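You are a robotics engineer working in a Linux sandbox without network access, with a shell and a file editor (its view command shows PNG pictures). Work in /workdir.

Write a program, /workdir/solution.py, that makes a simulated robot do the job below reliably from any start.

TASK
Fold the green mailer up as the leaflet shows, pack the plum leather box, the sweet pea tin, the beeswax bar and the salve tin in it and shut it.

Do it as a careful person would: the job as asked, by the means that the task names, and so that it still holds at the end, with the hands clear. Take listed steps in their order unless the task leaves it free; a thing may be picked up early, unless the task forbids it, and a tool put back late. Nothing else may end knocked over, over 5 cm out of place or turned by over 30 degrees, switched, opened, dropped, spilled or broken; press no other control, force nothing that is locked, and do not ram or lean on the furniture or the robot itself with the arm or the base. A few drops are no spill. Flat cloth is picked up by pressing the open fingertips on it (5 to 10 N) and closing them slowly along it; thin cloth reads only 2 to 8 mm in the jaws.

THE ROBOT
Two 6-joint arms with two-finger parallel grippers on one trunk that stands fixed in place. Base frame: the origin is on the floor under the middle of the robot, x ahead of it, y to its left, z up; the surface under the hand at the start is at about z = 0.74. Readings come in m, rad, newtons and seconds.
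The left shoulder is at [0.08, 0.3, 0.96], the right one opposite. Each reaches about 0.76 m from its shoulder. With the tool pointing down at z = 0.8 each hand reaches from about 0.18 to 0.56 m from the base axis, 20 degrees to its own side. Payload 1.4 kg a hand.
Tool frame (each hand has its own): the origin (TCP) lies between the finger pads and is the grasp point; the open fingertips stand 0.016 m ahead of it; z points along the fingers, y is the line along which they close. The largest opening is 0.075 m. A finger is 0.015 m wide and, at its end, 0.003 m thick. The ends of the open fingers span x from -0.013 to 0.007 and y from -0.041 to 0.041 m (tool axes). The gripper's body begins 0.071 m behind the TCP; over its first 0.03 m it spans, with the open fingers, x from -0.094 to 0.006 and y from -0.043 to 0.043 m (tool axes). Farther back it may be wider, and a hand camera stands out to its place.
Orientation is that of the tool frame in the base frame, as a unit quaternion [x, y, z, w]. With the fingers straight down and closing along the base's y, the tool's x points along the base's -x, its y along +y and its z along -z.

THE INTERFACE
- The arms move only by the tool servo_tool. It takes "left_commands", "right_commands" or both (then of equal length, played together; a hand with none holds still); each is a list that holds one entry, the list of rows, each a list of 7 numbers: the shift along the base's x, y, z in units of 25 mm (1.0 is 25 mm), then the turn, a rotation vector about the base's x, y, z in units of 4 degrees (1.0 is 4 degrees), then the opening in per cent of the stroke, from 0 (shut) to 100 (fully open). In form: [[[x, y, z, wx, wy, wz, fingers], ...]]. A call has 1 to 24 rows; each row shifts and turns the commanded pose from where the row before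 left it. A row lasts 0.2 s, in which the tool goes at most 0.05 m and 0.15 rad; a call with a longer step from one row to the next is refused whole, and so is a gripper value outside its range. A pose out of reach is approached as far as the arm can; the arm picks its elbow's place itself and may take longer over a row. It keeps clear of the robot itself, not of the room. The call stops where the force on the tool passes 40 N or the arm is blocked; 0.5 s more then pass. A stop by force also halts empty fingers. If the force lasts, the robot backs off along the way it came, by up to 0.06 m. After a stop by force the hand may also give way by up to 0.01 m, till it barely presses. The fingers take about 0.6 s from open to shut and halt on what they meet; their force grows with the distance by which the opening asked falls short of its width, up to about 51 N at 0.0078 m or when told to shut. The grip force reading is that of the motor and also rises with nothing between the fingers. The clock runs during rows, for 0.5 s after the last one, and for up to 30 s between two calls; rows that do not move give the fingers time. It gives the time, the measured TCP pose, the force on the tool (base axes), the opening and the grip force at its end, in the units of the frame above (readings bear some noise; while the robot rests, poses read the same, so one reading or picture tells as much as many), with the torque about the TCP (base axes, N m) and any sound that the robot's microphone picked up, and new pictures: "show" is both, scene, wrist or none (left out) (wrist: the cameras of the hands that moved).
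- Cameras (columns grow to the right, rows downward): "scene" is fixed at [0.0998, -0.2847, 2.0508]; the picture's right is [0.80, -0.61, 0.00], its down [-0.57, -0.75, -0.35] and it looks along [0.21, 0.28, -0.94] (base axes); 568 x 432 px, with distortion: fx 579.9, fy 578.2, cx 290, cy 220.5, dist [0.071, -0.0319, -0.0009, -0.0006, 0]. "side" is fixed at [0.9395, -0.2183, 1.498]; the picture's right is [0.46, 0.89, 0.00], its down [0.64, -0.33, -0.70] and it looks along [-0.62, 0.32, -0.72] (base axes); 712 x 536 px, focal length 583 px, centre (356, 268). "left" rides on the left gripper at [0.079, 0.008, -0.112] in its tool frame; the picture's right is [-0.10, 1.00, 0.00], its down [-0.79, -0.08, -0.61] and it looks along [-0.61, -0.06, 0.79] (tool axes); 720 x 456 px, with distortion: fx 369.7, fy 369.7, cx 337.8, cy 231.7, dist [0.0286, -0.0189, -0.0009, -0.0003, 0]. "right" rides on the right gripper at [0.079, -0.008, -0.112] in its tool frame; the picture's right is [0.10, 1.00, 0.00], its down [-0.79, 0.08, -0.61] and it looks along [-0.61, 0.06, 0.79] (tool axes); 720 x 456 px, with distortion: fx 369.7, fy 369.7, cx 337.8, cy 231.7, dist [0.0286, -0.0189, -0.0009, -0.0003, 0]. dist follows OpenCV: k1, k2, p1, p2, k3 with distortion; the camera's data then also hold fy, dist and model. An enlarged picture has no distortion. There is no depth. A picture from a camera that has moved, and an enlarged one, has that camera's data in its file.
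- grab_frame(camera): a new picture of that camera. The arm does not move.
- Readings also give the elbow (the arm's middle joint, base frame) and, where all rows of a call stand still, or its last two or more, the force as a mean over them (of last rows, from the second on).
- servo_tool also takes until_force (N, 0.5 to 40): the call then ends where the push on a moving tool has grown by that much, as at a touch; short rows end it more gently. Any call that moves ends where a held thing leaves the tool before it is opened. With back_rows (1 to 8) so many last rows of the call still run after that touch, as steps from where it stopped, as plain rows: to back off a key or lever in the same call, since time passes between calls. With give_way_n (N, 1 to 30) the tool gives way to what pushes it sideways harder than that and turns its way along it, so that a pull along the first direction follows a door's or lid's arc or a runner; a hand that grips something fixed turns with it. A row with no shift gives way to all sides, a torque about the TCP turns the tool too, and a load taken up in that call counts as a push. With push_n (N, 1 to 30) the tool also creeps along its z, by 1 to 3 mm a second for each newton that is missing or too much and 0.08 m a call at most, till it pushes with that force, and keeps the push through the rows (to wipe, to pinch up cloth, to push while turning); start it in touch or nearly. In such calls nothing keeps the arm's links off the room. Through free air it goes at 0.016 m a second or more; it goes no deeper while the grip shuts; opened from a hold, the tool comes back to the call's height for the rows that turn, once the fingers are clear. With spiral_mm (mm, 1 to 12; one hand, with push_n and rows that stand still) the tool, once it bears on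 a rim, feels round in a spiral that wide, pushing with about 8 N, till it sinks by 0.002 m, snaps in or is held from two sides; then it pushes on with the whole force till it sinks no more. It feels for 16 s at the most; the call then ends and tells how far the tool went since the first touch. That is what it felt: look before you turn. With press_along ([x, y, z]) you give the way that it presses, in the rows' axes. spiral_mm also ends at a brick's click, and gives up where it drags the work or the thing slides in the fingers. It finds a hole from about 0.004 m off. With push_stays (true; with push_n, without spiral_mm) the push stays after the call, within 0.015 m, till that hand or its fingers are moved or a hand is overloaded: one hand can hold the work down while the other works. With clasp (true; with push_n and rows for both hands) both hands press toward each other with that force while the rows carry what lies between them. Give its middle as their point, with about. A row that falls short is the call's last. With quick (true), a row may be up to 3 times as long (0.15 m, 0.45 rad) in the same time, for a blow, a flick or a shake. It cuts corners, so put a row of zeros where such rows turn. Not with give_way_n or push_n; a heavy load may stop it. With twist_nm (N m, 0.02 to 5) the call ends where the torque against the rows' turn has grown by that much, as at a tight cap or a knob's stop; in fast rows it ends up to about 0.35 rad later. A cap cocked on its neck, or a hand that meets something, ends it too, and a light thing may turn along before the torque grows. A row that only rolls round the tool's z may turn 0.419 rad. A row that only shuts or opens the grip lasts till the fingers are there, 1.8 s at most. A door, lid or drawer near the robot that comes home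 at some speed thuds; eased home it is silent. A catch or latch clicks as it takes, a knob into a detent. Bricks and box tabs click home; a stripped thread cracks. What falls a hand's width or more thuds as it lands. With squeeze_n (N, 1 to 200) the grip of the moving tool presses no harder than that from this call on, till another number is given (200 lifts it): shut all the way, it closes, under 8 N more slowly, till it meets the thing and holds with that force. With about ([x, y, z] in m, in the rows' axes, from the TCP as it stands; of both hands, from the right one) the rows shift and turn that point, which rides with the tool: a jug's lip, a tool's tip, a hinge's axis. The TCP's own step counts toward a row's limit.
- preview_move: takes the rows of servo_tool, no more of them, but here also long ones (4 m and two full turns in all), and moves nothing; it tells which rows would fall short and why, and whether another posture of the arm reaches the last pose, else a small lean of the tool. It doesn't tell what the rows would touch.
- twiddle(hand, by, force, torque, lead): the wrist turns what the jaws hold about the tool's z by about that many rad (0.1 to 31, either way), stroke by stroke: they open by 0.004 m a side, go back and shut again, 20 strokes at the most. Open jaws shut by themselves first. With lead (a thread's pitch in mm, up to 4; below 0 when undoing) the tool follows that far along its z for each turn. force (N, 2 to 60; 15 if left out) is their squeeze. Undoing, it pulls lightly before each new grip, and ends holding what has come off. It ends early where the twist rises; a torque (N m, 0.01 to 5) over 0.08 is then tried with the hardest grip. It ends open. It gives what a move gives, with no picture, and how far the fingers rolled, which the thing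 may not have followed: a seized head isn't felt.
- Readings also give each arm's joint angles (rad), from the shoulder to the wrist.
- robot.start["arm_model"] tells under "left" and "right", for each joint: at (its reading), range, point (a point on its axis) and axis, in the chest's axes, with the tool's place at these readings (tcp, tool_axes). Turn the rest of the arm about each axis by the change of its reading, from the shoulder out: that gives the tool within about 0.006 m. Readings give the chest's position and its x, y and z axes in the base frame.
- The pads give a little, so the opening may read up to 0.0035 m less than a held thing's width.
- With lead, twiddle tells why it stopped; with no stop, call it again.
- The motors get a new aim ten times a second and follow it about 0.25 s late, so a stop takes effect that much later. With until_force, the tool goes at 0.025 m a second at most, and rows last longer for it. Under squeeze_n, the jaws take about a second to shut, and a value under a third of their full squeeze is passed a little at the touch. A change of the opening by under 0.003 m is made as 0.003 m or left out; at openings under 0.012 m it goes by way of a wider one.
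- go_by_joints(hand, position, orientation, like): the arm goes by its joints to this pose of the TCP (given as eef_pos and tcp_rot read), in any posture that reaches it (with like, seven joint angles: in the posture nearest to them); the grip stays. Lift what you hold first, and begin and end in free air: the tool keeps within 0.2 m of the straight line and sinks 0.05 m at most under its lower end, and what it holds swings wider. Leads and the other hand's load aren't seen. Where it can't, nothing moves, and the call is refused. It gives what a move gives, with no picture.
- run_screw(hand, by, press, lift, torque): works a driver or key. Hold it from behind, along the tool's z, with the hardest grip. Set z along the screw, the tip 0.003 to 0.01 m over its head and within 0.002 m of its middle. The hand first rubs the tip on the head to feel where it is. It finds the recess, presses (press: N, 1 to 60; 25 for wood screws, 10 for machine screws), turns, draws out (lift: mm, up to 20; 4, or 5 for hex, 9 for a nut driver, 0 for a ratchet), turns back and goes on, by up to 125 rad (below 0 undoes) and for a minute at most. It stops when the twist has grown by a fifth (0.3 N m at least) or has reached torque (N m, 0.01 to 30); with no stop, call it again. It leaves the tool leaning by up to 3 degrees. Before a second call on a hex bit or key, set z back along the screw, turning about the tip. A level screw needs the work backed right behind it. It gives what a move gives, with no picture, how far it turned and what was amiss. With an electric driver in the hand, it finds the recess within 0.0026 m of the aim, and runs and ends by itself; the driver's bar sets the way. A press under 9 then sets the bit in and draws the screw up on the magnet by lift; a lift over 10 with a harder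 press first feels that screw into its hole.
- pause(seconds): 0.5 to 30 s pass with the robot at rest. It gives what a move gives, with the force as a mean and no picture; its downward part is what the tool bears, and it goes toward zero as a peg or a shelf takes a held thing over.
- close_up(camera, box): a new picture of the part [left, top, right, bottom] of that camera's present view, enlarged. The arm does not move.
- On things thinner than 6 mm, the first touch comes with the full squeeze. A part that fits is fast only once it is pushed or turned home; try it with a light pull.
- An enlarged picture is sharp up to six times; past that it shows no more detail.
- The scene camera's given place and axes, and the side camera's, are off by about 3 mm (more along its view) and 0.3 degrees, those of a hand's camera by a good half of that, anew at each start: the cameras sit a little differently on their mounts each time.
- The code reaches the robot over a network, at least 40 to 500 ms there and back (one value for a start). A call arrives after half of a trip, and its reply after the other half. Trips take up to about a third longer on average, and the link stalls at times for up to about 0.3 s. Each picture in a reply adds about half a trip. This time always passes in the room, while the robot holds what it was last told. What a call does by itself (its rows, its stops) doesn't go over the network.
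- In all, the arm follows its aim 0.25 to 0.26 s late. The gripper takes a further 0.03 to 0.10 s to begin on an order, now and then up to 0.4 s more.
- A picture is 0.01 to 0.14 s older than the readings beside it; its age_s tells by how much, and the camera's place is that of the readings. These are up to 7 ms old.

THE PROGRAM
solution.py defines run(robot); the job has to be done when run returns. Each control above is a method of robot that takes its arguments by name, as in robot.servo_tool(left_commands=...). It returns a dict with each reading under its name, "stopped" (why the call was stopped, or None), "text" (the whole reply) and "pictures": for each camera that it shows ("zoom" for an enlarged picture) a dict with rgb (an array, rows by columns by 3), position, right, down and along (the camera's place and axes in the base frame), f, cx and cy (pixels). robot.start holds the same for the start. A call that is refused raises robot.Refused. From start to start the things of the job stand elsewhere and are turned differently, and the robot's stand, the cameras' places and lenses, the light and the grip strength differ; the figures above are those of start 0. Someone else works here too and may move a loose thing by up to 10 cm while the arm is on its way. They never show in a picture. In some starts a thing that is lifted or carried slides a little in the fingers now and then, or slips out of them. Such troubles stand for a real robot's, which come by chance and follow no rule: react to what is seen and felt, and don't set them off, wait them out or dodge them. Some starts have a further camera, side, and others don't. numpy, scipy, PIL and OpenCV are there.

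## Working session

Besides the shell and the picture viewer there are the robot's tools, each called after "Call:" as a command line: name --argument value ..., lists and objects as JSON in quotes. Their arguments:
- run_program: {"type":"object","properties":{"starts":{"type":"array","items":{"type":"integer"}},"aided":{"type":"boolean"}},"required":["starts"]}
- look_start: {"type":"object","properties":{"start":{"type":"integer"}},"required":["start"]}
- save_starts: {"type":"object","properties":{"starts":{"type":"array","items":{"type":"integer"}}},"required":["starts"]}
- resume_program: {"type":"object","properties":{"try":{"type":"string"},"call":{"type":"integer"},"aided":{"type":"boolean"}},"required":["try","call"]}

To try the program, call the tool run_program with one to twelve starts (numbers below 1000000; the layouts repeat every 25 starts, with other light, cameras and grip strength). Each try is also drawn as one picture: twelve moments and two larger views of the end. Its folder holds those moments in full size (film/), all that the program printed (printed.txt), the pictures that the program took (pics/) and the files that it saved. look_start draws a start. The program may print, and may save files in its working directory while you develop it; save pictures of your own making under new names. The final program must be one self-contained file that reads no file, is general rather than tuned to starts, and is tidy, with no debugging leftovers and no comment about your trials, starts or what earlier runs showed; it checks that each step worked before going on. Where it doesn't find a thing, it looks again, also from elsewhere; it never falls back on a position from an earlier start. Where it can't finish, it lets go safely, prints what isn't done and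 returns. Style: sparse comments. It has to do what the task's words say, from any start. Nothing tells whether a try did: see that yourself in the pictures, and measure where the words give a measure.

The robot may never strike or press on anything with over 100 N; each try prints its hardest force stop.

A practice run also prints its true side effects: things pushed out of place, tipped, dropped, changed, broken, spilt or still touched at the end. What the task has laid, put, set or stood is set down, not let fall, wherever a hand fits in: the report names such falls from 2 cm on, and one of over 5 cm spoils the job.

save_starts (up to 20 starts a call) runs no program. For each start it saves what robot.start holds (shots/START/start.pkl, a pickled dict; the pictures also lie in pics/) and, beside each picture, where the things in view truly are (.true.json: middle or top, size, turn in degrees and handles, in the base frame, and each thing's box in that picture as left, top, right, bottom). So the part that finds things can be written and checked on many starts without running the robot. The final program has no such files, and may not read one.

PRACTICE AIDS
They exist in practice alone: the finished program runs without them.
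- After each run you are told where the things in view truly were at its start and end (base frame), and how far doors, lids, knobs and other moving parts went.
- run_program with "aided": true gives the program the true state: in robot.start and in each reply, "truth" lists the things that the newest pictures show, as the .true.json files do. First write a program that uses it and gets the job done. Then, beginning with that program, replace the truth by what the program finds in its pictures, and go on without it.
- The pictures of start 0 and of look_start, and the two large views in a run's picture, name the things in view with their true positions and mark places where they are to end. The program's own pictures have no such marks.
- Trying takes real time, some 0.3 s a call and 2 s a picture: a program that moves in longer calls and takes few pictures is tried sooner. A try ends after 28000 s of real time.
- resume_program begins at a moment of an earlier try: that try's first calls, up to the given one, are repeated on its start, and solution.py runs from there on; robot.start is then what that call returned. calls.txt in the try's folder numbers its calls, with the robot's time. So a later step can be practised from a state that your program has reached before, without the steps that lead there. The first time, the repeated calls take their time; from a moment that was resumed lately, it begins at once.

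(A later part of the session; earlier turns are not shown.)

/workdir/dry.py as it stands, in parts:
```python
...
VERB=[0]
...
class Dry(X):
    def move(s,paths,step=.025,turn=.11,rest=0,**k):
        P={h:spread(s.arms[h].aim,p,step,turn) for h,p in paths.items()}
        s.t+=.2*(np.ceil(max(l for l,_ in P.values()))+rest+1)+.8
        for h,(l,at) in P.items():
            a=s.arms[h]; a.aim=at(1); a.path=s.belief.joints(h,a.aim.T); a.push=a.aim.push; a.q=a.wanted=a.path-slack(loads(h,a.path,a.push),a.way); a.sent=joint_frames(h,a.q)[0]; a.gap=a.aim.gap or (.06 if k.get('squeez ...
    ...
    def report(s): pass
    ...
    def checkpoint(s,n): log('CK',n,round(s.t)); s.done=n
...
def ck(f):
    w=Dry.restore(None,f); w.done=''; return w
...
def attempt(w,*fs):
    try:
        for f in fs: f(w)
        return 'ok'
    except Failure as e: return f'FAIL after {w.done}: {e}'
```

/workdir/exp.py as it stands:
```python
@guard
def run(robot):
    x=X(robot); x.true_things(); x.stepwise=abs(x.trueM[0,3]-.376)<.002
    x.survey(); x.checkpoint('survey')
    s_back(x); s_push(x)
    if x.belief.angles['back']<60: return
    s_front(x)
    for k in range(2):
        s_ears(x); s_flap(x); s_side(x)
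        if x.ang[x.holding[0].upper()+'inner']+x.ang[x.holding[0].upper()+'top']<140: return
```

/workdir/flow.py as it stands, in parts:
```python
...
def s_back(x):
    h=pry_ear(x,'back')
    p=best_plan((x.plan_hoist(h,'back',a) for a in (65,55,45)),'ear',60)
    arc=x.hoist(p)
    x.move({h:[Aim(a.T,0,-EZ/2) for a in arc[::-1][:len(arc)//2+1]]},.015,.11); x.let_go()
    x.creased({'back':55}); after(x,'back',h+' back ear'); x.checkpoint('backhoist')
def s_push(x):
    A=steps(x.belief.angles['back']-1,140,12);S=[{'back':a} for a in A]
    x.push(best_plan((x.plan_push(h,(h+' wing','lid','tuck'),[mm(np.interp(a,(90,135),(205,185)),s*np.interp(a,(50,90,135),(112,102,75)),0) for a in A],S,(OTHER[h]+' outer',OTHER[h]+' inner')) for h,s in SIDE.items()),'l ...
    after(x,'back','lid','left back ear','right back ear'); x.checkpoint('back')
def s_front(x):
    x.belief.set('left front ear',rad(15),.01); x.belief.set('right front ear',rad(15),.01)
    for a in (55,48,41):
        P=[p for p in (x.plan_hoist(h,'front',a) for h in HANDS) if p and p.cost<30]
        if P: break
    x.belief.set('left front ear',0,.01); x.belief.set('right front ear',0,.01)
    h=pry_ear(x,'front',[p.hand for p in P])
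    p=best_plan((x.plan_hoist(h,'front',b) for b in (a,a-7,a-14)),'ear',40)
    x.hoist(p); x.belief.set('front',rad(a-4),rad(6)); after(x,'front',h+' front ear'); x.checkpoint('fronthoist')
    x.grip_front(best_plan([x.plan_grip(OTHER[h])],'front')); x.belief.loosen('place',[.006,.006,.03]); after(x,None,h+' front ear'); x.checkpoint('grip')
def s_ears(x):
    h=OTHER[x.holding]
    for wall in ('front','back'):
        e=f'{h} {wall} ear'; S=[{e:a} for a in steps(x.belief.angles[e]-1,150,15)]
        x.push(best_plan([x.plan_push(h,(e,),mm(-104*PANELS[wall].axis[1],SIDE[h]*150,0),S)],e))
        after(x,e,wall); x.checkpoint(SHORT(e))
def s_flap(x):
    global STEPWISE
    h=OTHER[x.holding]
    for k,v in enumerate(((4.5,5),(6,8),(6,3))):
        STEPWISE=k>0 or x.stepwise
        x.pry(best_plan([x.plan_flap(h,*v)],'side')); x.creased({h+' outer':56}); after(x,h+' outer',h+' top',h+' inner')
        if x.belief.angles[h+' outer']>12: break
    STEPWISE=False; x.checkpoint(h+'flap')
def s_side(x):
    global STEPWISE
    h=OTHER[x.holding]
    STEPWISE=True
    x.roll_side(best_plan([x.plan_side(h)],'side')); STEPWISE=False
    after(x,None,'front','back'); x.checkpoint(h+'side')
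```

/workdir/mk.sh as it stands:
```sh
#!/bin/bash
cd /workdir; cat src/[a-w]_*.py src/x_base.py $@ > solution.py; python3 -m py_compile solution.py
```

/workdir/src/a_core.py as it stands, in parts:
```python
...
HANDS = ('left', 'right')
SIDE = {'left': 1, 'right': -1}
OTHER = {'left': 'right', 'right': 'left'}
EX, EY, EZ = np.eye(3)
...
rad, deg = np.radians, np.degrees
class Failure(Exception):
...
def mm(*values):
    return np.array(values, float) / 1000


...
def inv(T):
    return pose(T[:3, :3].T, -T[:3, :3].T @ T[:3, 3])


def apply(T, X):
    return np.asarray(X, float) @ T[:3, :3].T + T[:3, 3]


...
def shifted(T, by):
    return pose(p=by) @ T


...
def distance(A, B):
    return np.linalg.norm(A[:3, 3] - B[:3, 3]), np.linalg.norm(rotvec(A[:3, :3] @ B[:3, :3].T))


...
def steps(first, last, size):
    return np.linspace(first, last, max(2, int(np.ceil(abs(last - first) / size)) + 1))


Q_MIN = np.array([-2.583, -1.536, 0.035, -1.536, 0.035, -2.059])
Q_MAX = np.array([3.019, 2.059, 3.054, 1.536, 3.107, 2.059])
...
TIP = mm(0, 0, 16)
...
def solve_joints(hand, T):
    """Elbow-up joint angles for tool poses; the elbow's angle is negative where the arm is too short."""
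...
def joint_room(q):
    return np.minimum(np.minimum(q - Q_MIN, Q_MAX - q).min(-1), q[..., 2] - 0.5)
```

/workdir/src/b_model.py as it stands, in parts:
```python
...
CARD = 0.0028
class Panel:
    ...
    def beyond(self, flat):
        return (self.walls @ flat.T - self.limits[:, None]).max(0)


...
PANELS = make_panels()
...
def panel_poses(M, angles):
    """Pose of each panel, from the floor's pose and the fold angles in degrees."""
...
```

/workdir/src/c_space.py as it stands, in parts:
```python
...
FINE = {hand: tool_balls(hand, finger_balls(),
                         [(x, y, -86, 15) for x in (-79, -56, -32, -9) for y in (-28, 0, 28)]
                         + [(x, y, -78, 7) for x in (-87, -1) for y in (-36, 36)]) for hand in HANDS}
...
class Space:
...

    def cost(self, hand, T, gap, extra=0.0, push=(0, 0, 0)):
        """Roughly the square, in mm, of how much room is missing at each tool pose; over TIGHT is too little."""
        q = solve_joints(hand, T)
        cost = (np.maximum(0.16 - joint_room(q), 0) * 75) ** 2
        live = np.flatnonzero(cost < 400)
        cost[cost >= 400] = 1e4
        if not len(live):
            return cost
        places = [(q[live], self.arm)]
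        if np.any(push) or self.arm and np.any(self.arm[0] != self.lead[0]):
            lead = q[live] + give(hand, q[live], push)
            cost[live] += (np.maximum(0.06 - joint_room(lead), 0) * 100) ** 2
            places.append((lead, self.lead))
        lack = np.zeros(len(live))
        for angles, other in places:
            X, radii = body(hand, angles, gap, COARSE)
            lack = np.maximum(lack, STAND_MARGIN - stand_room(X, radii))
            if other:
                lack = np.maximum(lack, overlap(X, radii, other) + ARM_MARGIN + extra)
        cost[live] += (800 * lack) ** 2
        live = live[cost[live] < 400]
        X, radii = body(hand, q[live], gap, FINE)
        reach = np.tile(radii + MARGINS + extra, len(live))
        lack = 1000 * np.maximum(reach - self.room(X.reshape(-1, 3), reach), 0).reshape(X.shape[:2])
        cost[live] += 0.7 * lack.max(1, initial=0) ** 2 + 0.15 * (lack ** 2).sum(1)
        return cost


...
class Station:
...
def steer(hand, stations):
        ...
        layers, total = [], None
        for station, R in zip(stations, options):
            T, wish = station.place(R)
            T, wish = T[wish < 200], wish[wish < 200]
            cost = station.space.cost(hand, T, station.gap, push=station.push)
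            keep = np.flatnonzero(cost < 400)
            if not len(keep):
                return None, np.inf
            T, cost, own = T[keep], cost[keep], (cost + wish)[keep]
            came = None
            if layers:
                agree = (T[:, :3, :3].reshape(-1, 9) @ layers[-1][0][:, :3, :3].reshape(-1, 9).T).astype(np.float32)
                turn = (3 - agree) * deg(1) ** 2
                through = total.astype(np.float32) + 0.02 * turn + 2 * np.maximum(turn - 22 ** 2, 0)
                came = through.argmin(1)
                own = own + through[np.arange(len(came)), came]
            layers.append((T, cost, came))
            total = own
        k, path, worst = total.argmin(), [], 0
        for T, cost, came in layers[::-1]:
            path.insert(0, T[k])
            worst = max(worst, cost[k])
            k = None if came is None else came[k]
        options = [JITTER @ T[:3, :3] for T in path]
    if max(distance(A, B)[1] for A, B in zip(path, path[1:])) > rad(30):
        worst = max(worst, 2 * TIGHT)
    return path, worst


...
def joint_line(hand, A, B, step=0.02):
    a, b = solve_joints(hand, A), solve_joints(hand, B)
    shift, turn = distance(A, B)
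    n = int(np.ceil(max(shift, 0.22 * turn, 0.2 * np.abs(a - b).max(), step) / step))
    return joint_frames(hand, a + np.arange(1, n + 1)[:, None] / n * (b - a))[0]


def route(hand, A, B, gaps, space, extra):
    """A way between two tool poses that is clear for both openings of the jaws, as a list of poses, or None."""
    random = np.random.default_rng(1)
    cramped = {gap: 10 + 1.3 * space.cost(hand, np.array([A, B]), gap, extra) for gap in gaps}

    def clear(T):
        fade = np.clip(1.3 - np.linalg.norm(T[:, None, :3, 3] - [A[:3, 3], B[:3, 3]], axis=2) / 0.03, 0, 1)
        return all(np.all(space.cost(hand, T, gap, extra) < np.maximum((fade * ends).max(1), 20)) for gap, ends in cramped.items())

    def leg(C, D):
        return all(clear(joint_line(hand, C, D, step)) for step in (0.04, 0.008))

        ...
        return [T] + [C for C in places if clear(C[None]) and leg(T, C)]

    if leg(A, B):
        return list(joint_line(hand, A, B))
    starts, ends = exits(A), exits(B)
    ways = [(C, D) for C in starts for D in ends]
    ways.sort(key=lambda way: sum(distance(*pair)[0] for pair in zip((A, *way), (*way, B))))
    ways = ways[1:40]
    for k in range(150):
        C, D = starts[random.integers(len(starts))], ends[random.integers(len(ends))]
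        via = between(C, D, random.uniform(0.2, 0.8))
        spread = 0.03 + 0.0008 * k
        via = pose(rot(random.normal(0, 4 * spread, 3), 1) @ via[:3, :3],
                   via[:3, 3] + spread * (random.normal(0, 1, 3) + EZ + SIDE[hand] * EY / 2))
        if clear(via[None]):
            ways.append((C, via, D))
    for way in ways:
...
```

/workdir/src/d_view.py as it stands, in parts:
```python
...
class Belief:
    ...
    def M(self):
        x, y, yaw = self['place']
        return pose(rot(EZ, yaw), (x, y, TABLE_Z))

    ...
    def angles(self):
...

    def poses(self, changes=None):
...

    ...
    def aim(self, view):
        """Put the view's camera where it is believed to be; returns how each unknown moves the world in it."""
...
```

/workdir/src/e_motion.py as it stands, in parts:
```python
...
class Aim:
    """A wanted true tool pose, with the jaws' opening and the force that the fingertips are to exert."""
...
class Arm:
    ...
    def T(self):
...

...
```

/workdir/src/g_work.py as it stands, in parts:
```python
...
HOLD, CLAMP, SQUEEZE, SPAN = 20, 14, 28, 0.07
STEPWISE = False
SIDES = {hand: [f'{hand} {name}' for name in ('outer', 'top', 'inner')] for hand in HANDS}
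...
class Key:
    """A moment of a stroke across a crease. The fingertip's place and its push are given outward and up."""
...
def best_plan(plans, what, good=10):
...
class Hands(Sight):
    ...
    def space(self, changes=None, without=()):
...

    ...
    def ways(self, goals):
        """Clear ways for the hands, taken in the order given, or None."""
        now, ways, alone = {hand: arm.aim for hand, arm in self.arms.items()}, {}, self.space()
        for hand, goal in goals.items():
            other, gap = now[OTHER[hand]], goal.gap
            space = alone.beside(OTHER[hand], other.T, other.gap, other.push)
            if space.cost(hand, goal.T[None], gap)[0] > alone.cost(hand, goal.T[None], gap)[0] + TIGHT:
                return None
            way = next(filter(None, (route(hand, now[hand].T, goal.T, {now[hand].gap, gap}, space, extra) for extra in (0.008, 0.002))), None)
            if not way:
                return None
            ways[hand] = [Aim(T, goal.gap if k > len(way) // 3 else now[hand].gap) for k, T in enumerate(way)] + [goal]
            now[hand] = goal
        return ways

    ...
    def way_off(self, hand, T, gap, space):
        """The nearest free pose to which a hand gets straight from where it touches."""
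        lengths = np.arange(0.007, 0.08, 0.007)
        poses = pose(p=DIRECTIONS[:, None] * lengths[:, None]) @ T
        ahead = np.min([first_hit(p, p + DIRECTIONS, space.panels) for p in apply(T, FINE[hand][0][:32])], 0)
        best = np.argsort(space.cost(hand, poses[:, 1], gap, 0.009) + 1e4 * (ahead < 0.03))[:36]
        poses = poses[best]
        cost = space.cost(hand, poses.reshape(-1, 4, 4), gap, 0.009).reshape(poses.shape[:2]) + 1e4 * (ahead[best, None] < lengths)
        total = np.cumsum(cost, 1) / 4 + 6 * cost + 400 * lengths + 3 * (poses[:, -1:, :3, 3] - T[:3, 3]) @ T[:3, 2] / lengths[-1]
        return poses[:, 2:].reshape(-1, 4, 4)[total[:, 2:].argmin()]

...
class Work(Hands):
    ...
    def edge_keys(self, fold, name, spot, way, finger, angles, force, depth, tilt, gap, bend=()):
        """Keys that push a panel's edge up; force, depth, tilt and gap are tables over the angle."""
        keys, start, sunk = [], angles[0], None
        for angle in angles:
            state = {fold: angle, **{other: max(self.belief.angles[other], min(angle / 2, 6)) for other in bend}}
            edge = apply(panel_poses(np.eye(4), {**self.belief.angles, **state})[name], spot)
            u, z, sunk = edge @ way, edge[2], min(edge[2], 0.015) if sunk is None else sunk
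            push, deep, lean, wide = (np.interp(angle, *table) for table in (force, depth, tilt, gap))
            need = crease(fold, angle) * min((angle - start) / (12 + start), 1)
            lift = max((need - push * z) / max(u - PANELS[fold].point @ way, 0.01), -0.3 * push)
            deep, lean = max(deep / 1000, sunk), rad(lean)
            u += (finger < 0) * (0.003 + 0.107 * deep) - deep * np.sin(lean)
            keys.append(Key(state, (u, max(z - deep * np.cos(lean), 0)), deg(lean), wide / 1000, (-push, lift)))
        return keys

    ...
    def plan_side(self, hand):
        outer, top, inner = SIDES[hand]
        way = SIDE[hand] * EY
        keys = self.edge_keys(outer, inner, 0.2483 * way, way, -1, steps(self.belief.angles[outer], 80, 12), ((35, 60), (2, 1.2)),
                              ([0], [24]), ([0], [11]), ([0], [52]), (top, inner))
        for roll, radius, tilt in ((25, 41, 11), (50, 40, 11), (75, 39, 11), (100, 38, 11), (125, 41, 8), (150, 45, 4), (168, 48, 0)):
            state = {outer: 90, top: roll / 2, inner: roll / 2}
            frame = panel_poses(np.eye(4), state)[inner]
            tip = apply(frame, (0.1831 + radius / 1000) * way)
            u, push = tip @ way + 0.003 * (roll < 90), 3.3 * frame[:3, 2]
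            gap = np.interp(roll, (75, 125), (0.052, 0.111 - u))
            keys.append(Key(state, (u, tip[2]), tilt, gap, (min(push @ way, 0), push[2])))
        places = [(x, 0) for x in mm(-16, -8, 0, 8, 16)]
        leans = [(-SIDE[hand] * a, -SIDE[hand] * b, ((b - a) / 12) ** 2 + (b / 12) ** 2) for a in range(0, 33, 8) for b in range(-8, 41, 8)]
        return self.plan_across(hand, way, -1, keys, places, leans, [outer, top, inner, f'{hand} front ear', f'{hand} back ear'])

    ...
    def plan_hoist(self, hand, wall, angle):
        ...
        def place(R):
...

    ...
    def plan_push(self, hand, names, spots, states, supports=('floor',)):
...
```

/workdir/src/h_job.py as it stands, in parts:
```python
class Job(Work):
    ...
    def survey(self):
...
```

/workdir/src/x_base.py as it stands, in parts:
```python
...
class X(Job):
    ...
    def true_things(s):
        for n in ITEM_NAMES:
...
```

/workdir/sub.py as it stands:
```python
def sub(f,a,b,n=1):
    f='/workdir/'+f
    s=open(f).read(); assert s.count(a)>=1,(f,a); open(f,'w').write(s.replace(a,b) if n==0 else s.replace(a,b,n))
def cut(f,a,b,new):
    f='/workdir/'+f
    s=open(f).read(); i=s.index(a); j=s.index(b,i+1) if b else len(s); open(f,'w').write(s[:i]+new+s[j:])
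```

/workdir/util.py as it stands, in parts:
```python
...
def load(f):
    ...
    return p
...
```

View /workdir/pics/a.png

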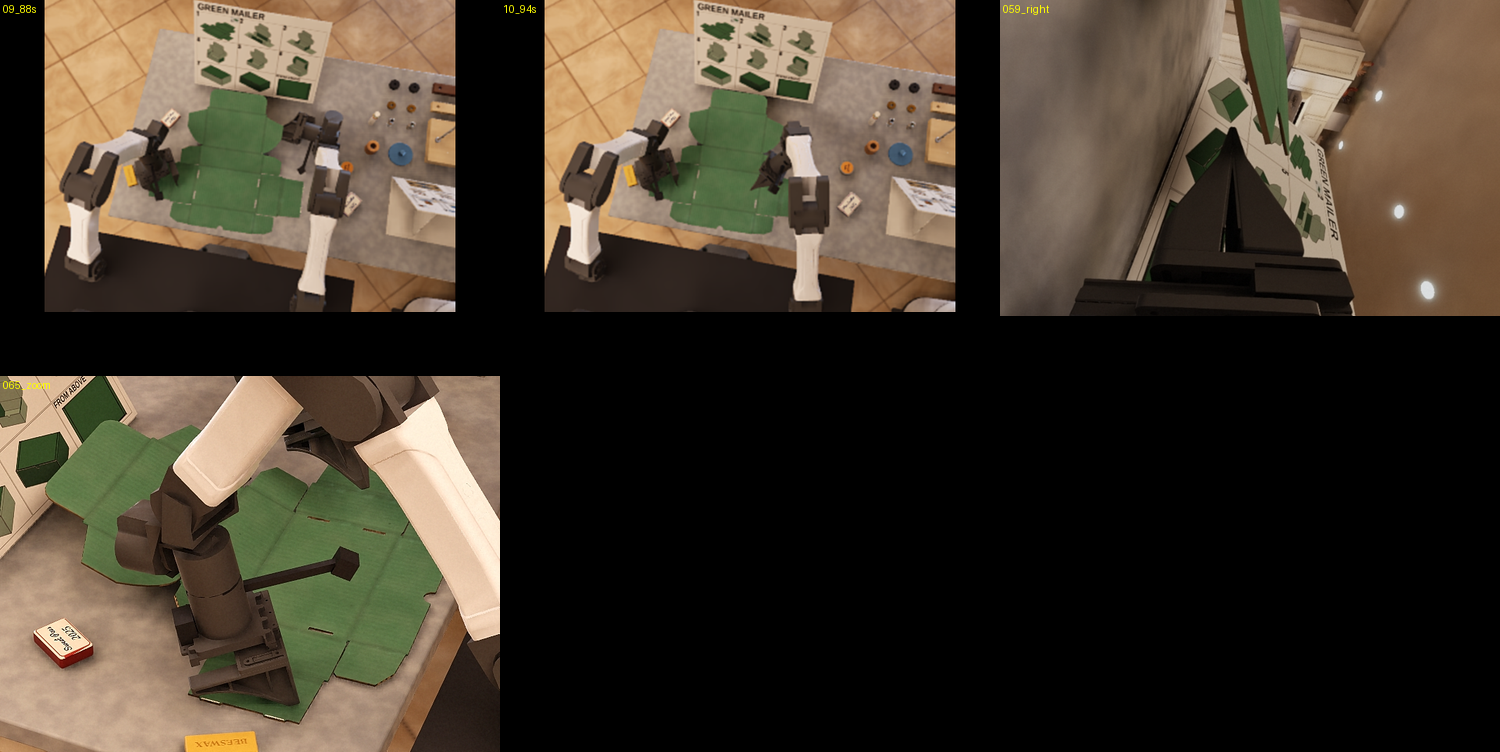

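```bash
cd /workdir; cat > t9.py <<'E'
from dry import *
for st in (22,5):
  w=ck(f'028_start{st}/ck_backhoist.pkl')
  def push(s,p,*a):
    for a,S in zip(p.path,p.states):
        F=s.belief.poses(S)['lid']; L=inv(F)@a.T
        print(round(S['back']),(apply(L,TIP)*1000).round(),'z',L[:3,2].round(2),'x',L[:3,0].round(2),deg(solve_joints(p.hand,a.T)).round(),(a.push@s.M[:3,:3]).round(1))
    raise Failure('x')
  Dry.push=push
  attempt(w,s_push)
E
python3 t9.py; python3 - <<'E'
import pickle,numpy as np
np.set_printoptions(suppress=True,precision=2,linewidth=200)
D=pickle.load(open('/workdir/runs/028_start22/data.pkl','rb'))
for d in D:
    if d['n'] in(47,48,49): print(d['n'],d['h'],len(d['rows']),np.degrees(d['q']).round(),np.degrees(d['cmd']).round())
E
```

```text
24 [ 205. -112.  -16.] z [ 0.15  0.98 -0.16] x [-0.93  0.19  0.32] [  0.  81.  64. -28.  10.  59.] [0. 0. 0.]
36 [ 205. -112.  -14.] z [ 0.19  0.98 -0.11] x [-0.75  0.22  0.62] [ -0.  84.  69. -70.  10. 101.] [-0.7 -0.   1. ]
48 [ 205. -112.  -14.] z [ 0.14  0.97 -0.18] x [-0.32  0.22  0.92] [ -0.  75.  82. -62.  11. 108.] [-1.  -0.   0.9]
59 [ 205. -110.  -10.] z [-0.16  0.98 -0.09] x [0.06 0.1  0.99] [ 1. 82. 36. 72. 11. 25.] [-1.2 -0.   0.7]
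71 [ 205. -107.   -8.] z [-0.24  0.97 -0.02] x [0.2  0.07 0.98] [ 1. 77. 41. 80. 14. 13.] [-1.3 -0.   0.5]
82 [ 205. -104.   -6.] z [-0.45  0.89  0.08] x [0.37 0.11 0.92] [ 3. 66. 51. 78. 27. 16.] [-1.4 -0.   0.2]
94 [ 203. -100.   -6.] z [-0.53  0.81  0.25] x [0.57 0.13 0.81] [ 5. 60. 59. 78. 35. 18.] [-1.5 -0.  -0.1]
105 [198. -93.  -5.] z [-0.55  0.71  0.45] x [0.75 0.18 0.64] [ 8. 56. 65. 77. 43. 23.] [-1.6 -0.  -0.4]
117 [193. -86.  -4.] z [-0.47  0.64  0.62] x [0.87 0.21 0.45] [11. 54. 71. 75. 47. 26.] [-1.5 -0.  -0.8]
128 [188. -79.  -2.] z [-0.32  0.59  0.74] x [0.95 0.22 0.24] [13. 53. 76. 71. 49. 28.] [-1.5 -0.  -1.2]
140 [185. -75.  -1.] z [-0.18  0.55  0.82] x [0.97 0.23 0.06] [15. 52. 81. 66. 52. 31.] [-1.3 -0.  -1.5]
23 [205. 112. -17.] z [ 0.07 -0.98 -0.18] x [-0.94 -0.12  0.32] [ 2. 91. 39. -8. 16. 55.] [0. 0. 0.]
35 [205. 112. -12.] z [ 0.06 -1.   -0.06] x [-0.8  -0.08  0.6 ] [  2.  91.  45. -41.  10.  87.] [-0.7  0.   1. ]
47 [205. 112. -10.] z [ 0.07 -1.   -0.05] x [-0.53 -0.08  0.85] [  3.  87.  57. -60.  11. 107.] [-1.   0.   0.9]
58 [205. 110. -10.] z [-0.03 -1.   -0.08] x [-0.14 -0.08  0.99] [  3.  73.  71. -30.  10.  90.] [-1.2  0.   0.7]
70 [205. 107.  -6.] z [-0.2  -0.98  0.04] x [0.19 0.   0.98] [ 4. 80. 37. 57. 10. 38.] [-1.3  0.   0.5]
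82 [205. 104.  -6.] z [-0.36 -0.93  0.11] x [ 0.36 -0.03  0.93] [ 6. 74. 39. 70. 20. 28.] [-1.4  0.   0.2]
93 [204. 100.  -5.] z [-0.49 -0.83  0.27] x [ 0.59 -0.09  0.8 ] [ 8. 70. 40. 79. 31. 29.] [-1.5  0.  -0.1]
105 [198.  93.  -5.] z [-0.52 -0.73  0.45] x [ 0.76 -0.14  0.64] [11. 65. 48. 78. 39. 32.] [-1.6  0.  -0.4]
117 [193.  86.  -3.] z [-0.42 -0.66  0.63] x [ 0.89 -0.17  0.43] [13. 65. 51. 79. 43. 34.] [-1.5  0.  -0.8]
128 [188.  79.  -2.] z [-0.28 -0.6   0.75] x [ 0.96 -0.17  0.22] [16. 64. 55. 77. 45. 35.] [-1.5  0.  -1.1]
140 [185.  75.  -1.] z [-0.13 -0.57  0.81] x [ 0.98 -0.19  0.03] [18. 62. 63. 70. 47. 38.] [-1.3  0.  -1.5]
47 right 8 [ -1.  81.  62. -24.   9.  57.] [  0.  80.  63. -25.  10.  57.]
48 right 24 [13. 54. 74. 74. 49. 28.] [15. 52. 81. 69. 53. 30.]
49 right 3 [15. 53. 80. 69. 52. 29.] [15. 52. 81. 69. 53. 30.]
```

```bash
cd /workdir; python3 - <<'E'
from sub import *
f='src/c_space.py'
sub(f,'''    def cost(self, hand, T, gap, extra=0.0, push=(0, 0, 0)):''','''    def pierced(self, hand, T, gap):
        """For sequences of tool poses: at which of them a finger has passed through a panel."""
        centres, _, jaws = FINE[hand]
        X = (centres + np.outer(jaws * gap / 2, EY)) @ np.swapaxes(T[..., :3, :3], -1, -2) + T[..., None, :3, 3]
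        hits = np.zeros(X.shape[:-1], bool)[..., 1:, :]
        for name, frame in self.panels.items():
            local = apply(inv(frame), X) - CARD / 2 * EZ
            before, after = local[..., :-1, :, :], local[..., 1:, :, :]
            over = before[..., 2] * after[..., 2] < 0
            before, after = before[over], after[over]
            flat = (before + (after - before) * before[:, 2:] / (before - after)[:, 2:])[:, :2]
            hits[over] |= PANELS[name].beyond(flat) < 0.002
        return np.cumsum(hits.any(-1), -1) > 0

    def cost(self, hand, T, gap, extra=0.0, push=(0, 0, 0)):''')
sub(f,'''        return all(clear(joint_line(hand, C, D, step)) for step in (0.04, 0.008))''','''        line = np.concatenate([[C], joint_line(hand, C, D, 0.008)])
        return clear(line[::5]) and not any(space.pierced(hand, line, gap).any() for gap in gaps) and clear(line)''')
sub(f,'def route(hand, A, B, gaps, space, extra):','def route(hand, A, B, gaps, space, extra, tries):')
sub(f,'for k in range(150):','for k in range(tries):')
sub(f,'''            T, cost, own = T[keep], cost[keep], (cost + wish)[keep]
            came = None
            if layers:
                agree = (T[:, :3, :3].reshape(-1, 9) @ layers[-1][0][:, :3, :3].reshape(-1, 9).T).astype(np.float32)
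                turn = (3 - agree) * deg(1) ** 2
                through''','''            T, cost, own = T[keep], cost[keep], (cost + wish)[keep]
            came = None
            if layers:
                now, last = (np.float32(deg(solve_joints(hand, poses))) for poses in (T, layers[-1][0]))
                turn = (now ** 2).sum(1)[:, None] + (last ** 2).sum(1) - 2 * now @ last.T
                through''')
sub(f,'2 * np.maximum(turn - 22 ** 2, 0)','2 * np.maximum(turn - 26 ** 2, 0)')
sub(f,'''    if max(distance(A, B)[1] for A, B in zip(path, path[1:])) > rad(30):''','''    if np.abs(np.diff(solve_joints(hand, np.array(path)), axis=0)).max() > rad(32):''')
sub('src/a_core.py','''    return np.minimum(np.minimum(q - Q_MIN, Q_MAX - q).min(-1), q[..., 2] - 0.5)''','''    """How far the joints are from their limits, and the elbow and the wrist from lying straight."""
    return np.min([np.minimum(q - Q_MIN, Q_MAX - q).min(-1), q[..., 2] - 0.5, q[..., 4] - 0.09], 0)''')
g='src/g_work.py'
cut(g,'            way = next(filter(None','            now[hand] = goal','''            gaps = {now[hand].gap, gap}
            way = next(filter(None, (route(hand, now[hand].T, goal.T, gaps, space, *ask) for ask in ROUTES)), None)
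            if not way:
                return None
            near = sum(space.cost(hand, np.array(way), max(gaps), extra) > 30 for extra in (0.018, 0.035))
            pace = 0.45 + 0.45 * np.max([np.pad(near, 2)[k:k + len(way)] for k in (1, 2, 3)], 0)
            ways[hand] = [Aim(T, gap if k > len(way) // 3 else now[hand].gap, rows=pace[k]) for k, T in enumerate(way)] + [goal]
''')
sub(g,'STEPWISE = False','ROUTES = ((0.02, 12), (0.008, 150), (0.002, 150))\nSTEPWISE = False')
cut(g,'        ahead = np.min([first_hit','        total = np.cumsum','''        pierced = space.pierced(hand, np.concatenate([[[T]] * len(poses), poses], 1), gap)
        best = np.argsort(space.cost(hand, poses[:, 1], gap, 0.009) + 1e4 * pierced[:, 3])[:36]
        poses = poses[best]
        cost = space.cost(hand, poses.reshape(-1, 4, 4), gap, 0.009).reshape(poses.shape[:2]) + 1e4 * pierced[best]
''')
cut(g,'        keys = self.edge_keys(outer, inner, 0.2483 * way, way, -1','        places = [(x, 0) for x in mm(-16','''        keys = self.edge_keys(outer, inner, 0.2483 * way, way, -1, steps(self.belief.angles[outer], 80, 12), ((35, 60), (2.2, 1.4)),
                              ([0], [24]), ([0], [11]), ((35, 70), (52, 70)), (top, inner))
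        for first, second, radius, tilt, force, outside in ROLL:
            state = {outer: 90, top: first, inner: second}
            frame = panel_poses(np.eye(4), state)[inner]
            tip = apply(frame, (0.1831 + radius / 1000) * way)
            u, push = tip @ way + 0.003 * (first < 70), force * frame[:3, 2]
            keys.append(Key(state, (u, tip[2]), tilt, min(outside / 1000 - u, 0.07), (min(push @ way, 0), push[2])))
''')
sub(g,'STEPWISE = False','''# Rolling a side: angles of its two top creases, the fingertip's place on the inner wall, tilt, push, the outer finger's place.
ROLL = ((23, 9, 41, 11, 2, 200), (50, 12, 40, 11, 2.6, 200), (76, 15, 38, 12, 3, 200), (90, 28, 38, 11, 3.3, 124),
        (90, 48, 42, 7, 3, 114), (90, 66, 47, 3, 3, 111), (90, 80, 50, 0, 3, 110))
STEPWISE = False''')
sub(g,'''        keys, start, sunk = [], angles[0], None
        for angle in angles:
            state = {fold: angle, **{other: max(self.belief.angles[other], min(angle / 2, 6)) for other in bend}}''','''        keys, start, sunk = [], angles[0], None
        for angle in angles:
            state = {fold: angle, **{other: max(self.belief.angles[other], min(0.8 * (angle - start), most)) for other, most in zip(bend, (24, 11))}}''')
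cut('flow.py','def s_push(x):','def s_front','''def plan_back(x,h,top=166):
    s=SIDE[h]; A=steps(x.belief.angles['back']-1,top,12); S=[{'back':a} for a in A]
    return x.plan_push(h,('back',h+' wing','lid','tuck'),[mm(np.interp(a,(85,120,152),(200,180,124)),s*np.interp(a,(50,90,135),(112,102,70)),0) for a in A],S,(OTHER[h]+' outer',OTHER[h]+' inner'))
def s_push(x):
    x.push(best_plan((plan_back(x,h) for h in HANDS),'lid',40),press=4)
    after(x,'back','lid','left back ear','right back ear'); x.checkpoint('back')
''')
sub('flow.py',"p=best_plan((x.plan_hoist(h,'back',a) for a in (65,55,45)),'ear',60)","p=best_plan((x.plan_hoist(h,'back',a) for a in (74,65,55,45)),'ear',25)")
E
cat > t9.py <<'E'
from dry import *
VERB[0]=1
for st in (22,5,16,2):
  w=ck(f'028_start{st}/ck_backhoist.pkl')
  print([(a,(lambda p:p and round(p.cost))(w.plan_hoist('left','back',a))) for a in (74,)])
  def push(s,p,*a):
    for a,S in zip(p.path,p.states):
        F=s.belief.poses(S)['lid']; L=inv(F)@a.T
        if st in(22,5): print(round(S['back']),(apply(L,TIP)*1000).round(),'z',L[:3,2].round(2),deg(solve_joints(p.hand,a.T)).round(),(a.push@s.M[:3,:3]).round(1))
    raise Failure('x')
  Dry.push=lambda s,p,**k:push(s,p)
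  t=time.time();print(st,attempt(w,s_push),time.time()-t)
E
python3 t9.py
```

```text
   hoist left back 74 141 (1, 0)
[(74, None)]
   steer left 64.09092771885561
   plan right 42 0 23.9 [-22. 194.  18.]
24 [ 200. -112.  -19.] z [ 0.02  0.97 -0.25] [ 0. 87. 39. 31. 14. 29.] [0. 0. 0.]
36 [ 200. -112.  -17.] z [-0.06  0.97 -0.23] [ 0. 85. 37. 44. 13. 39.] [-0.8  0.   1.1]
48 [ 200. -112.  -14.] z [-0.17  0.97 -0.18] [ 0. 84. 37. 62. 14. 49.] [-1.   0.   0.9]
60 [ 200. -110.  -11.] z [-0.21  0.97 -0.1 ] [ 1. 80. 39. 71. 14. 31.] [-1.2  0.   0.7]
72 [ 200. -107.   -8.] z [-0.34  0.94 -0.02] [ 2. 75. 41. 79. 20. 12.] [-1.4  0.   0.5]
83 [ 200. -104.   -6.] z [-0.6   0.79  0.1 ] [ 6. 64. 48. 79. 37.  7.] [-1.5  0.   0.2]
95 [194. -98.  -6.] z [-0.7   0.66  0.28] [10. 57. 56. 77. 47.  5.] [-1.6 -0.  -0.1]
107 [187. -90.  -5.] z [-0.64  0.58  0.51] [13. 57. 58. 79. 52.  9.] [-1.7 -0.  -0.5]
119 [181. -82.  -4.] z [-0.51  0.5   0.7 ] [16. 57. 60. 79. 55. 11.] [-1.7 -0.  -0.9]
131 [161. -73.  -3.] z [-0.37  0.41  0.83] [19. 60. 61. 77. 60. 12.] [-1.8  0.  -1.6]
142 [141. -70.  -2.] z [-0.21  0.36  0.91] [20. 64. 59. 75. 62. 12.] [-1.9  0.  -2.5]
154 [124. -70.  -1.] z [-0.06  0.32  0.95] [21. 65. 58. 72. 65. 13.] [-1.8 -0.  -3.7]
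166 [124. -70.  -1.] z [0.14 0.28 0.95] [22. 66. 59. 70. 67. 13.] [-1.  -0.  -4.1]
22 FAIL after : x 2.2040305137634277
   hoist left back 74 109 (1, 8)
[(74, None)]
   plan left 30 0 23.8 [ -22. -194.   18.]
   steer right 141.95322226074734
23 [200. 112. -16.] z [ 0.05 -0.99 -0.16] [ 3. 91. 38. -7. 14. 50.] [0. 0. 0.]
35 [200. 112. -15.] z [-0.03 -0.99 -0.16] [ 3. 86. 42.  3. 13. 57.] [-0.8  0.   1.1]
47 [200. 112. -14.] z [-0.13 -0.97 -0.18] [ 3. 80. 46. 21. 15. 61.] [-1.  -0.   0.9]
59 [200. 110. -10.] z [-0.2  -0.98 -0.08] [ 3. 78. 45. 38. 13. 58.] [-1.2  0.   0.7]
71 [200. 107.  -7.] z [-0.26 -0.97 -0.01] [ 4. 73. 47. 49. 14. 36.] [-1.4  0.   0.5]
83 [200. 104.  -6.] z [-0.34 -0.94  0.09] [ 6. 70. 49. 60. 19. 27.] [-1.5 -0.   0.2]
95 [195.  99.  -5.] z [-0.45 -0.86  0.25] [ 7. 66. 53. 67. 28. 36.] [-1.6 -0.  -0.1]
107 [188.  90.  -4.] z [-0.46 -0.77  0.44] [10. 64. 56. 71. 35. 40.] [-1.7  0.  -0.5]
118 [181.  82.  -3.] z [-0.42 -0.65  0.63] [14. 63. 56. 73. 43. 44.] [-1.7  0.  -0.9]
130 [162.  73.  -2.] z [-0.33 -0.58  0.75] [16. 64. 58. 69. 49. 47.] [-1.8  0.  -1.5]
142 [141.  70.  -1.] z [-0.22 -0.5   0.84] [18. 67. 56. 67. 54. 50.] [-1.9  0.  -2.5]
154 [124.  70.  -2.] z [-0.08 -0.44  0.89] [19. 69. 54. 66. 58. 53.] [-1.8  0.  -3.7]
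166 [124.  70.  -2.] z [ 0.11 -0.41  0.9 ] [19. 70. 53. 66. 60. 52.] [-1.  -0.  -4.1]
5 FAIL after : x 2.0923209190368652
   hoist left back 74 185 (1, -8)
[(74, None)]
   steer left 164.81247597942144
   plan right 30 0 23.8 [-22. 194.  18.]
16 FAIL after : x 2.210268020629883
   hoist left back 74 344 (1, -8)
[(74, None)]
   plan left 51 0 23.9 [ -22. -194.   18.]
   steer right 76.37248560028412
2 FAIL after : x 2.3265678882598877
```

```bash
cd /workdir; sed -i 's/for a in (74,65,55,45)/for a in (65,55,45)/' flow.py; sed -i 's/; x.stepwise=abs(x.trueM\[0,3\]-.376)<.002//' exp.py
cat > t9.py <<'E'
from dry import *
VERB[0]=1
import builtins
def log(*a):
    s=' '.join(map(str,a))
    if 'miss' not in s: print(s.strip()[:60],end=' | ')
import dry; dry.log=log
for st in (22,5,16,2):
    w=ck(f'028_start{st}/ck_backhoist.pkl'); t=time.time()
    op=X.push
    def push(s,p,**k): log('cost',round(p.cost)); op(s,p,**k)
    Dry.push=push
    print('\n=====',st,attempt(w,s_push,s_front,s_ears,s_flap,s_side,s_ears,s_flap,s_side),time.time()-t)
E
python3 t9.py
```

```text
steer left 64.09092771885561 | plan right 42 0 23.9 [-22. 194.  18.] | cost 66 | CK back 94 | hoist left front 55 27 (1, 48) | hoist right front 55 17 (-1, 48) | across left 0 0.0 (((0.088), 0), 1, (0, 0, 0.0)) | plan left 0 0 8.5 [-52. -61.  18.] | across right 0 0.0 (((-0.096), 0), -1, (0, 0, 0.0)) | plan right 0 0 9.7 [-52.  61.  18.] | CK frontpry 117 | hoist left front 55 27 (1, 48) | CK fronthoist 134 | grip right 0 4 | CK grip 150 | cost 0 | CK Lfe 163 | cost 0 | CK Lbe 173 | across left 4 8.9 (((0.016), 0), 1, (-8, -24, 8.888888888888 | CK leftflap 189 | across left 15 11.6 (((0.008), 0), 1, (-32, -40, 11.55555555 | CK leftside 215 | cost 0 | CK Rfe 232 | cost 0 | CK Rbe 243 | across right 4 8.9 (((-0.016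), 0), -1, (8, 24, 8.88888888888 | CK rightflap 260 | across right 0 4.0 (((-0.016), 0), -1, (24, 24, 4.0)) | CK rightside 287 | 
===== 22 ok 13.537777662277222
plan left 30 0 23.8 [ -22. -194.   18.] | steer right 141.95322226074734 | cost 54 | CK back 86 | hoist left front 55 16 (1, 48) | hoist right front 55 410 (-1, 24) | across left 0 0.0 (((0.088), 0), 1, (0, 0, 0.0)) | plan left 0 0 8.3 [-53. -64.  18.] | CK frontpry 107 | hoist left front 55 16 (1, 48) | CK fronthoist 124 | grip right 0 4 | CK grip 140 | cost 0 | CK Lfe 154 | cost 0 | CK Lbe 164 | across left 4 8.9 (((0.016), 0), 1, (-8, -24, 8.888888888888 | CK leftflap 180 | across left 6 4.0 (((0.0), 0), 1, (-24, -24, 4.0)) | CK leftside 207 | cost 0 | CK Rfe 223 | cost 0 | CK Rbe 234 | across right 4 8.9 (((-0.016), 0), -1, (8, 24, 8.88888888888 | CK rightflap 251 | across right 0 4.0 (((-0.016), 0), -1, (24, 24, 4.0)) | CK rightside 278 | 
===== 5 ok 12.416538715362549
steer left 164.81247597942144 | plan right 30 0 23.8 [-22. 194.  18.] | cost 54 | CK back 86 | hoist left front 55 411 (1, 16) | hoist right front 55 28 (-1, 48) | across right 3 0.0 (((-0.088), 0), -1, (0, 0, 0.0)) | plan right 3 0 8.3 [-53.  32.  18.] | CK frontpry 107 | hoist right front 55 28 (-1, 48) | CK fronthoist 123 | grip left 0 4 | CK grip 139 | cost 0 | CK Rfe 153 | cost 0 | CK Rbe 163 | across right 4 8.9 (((-0.016), 0), -1, (8, 24, 8.88888888888 | CK rightflap 178 | across right 0 11.6 (((0.0), 0), -1, (32, 40, 11.55555555555 | CK rightside 205 | cost 0 | CK Lfe 221 | cost 0 | CK Lbe 233 | across left 4 8.9 (((0.016), 0), 1, (-8, -24, 8.888888888888 | CK leftflap 249 | across left 0 4.0 (((0.016), 0), 1, (-24, -24, 4.0)) | CK leftside 276 | 
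===== 16 ok 17.91774010658264
plan left 51 0 23.9 [ -22. -194.   18.] | steer right 76.37248560028412 | cost 75 | CK back 90 | hoist left front 55 97 (1, 48) | hoist right front 55 19 (-1, 48) | across right 0 0.0 (((-0.088), 0), -1, (0, 0, 0.0)) | plan right 0 0 8.5 [-52.  61.  18.] | CK frontpry 114 | hoist right front 55 19 (-1, 48) | CK fronthoist 132 | grip left 0 4 | CK grip 147 | cost 0 | CK Rfe 161 | cost 0 | CK Rbe 172 | across right 4 8.9 (((-0.016), 0), -1, (8, 24, 8.88888888888 | CK rightflap 195 | across right 2 11.6 (((-0.008), 0), -1, (32, 40, 11.55555555 | CK rightside 221 | cost 0 | CK Lfe 237 | cost 0 | CK Lbe 248 | across left 4 8.9 (((0.016), 0), 1, (-8, -24, 8.888888888888 | CK leftflap 272 | across left 0 4.0 (((0.016), 0), 1, (-24, -24, 4.0)) | CK leftside 299 | 
===== 2 ok 12.069663763046265
```

```bash
cd /workdir; cat > exp.py <<'E'
def drag(x):
    h=x.holding; T=x.arms[h].aim.T
    x.move({OTHER[h]:[Aim(shifted(x.arms[OTHER[h]].aim.T,.1*EZ-SIDE[h]*.05*EY))]})
    x.move({h:[Aim(T,0,-2*EZ),Aim(shifted(T,.075*SIDE[h]*EY),0,-2*EZ)]},.01); x.report()
@guard
def run(robot):
    x=X(robot); x.true_things()
    x.survey(); x.checkpoint('survey')
    s_back(x); s_push(x)
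    if x.belief.angles['back']<60: return
    s_front(x)
    for k in range(2):
        s_ears(x); s_flap(x); s_side(x)
        if x.ang[x.holding[0].upper()+'inner']+x.ang[x.holding[0].upper()+'top']<140: break
    if abs(x.M[1,3]-.053)<.012: drag(x)
E
./mk.sh flow.py exp.py
```

```text
(no output)
```

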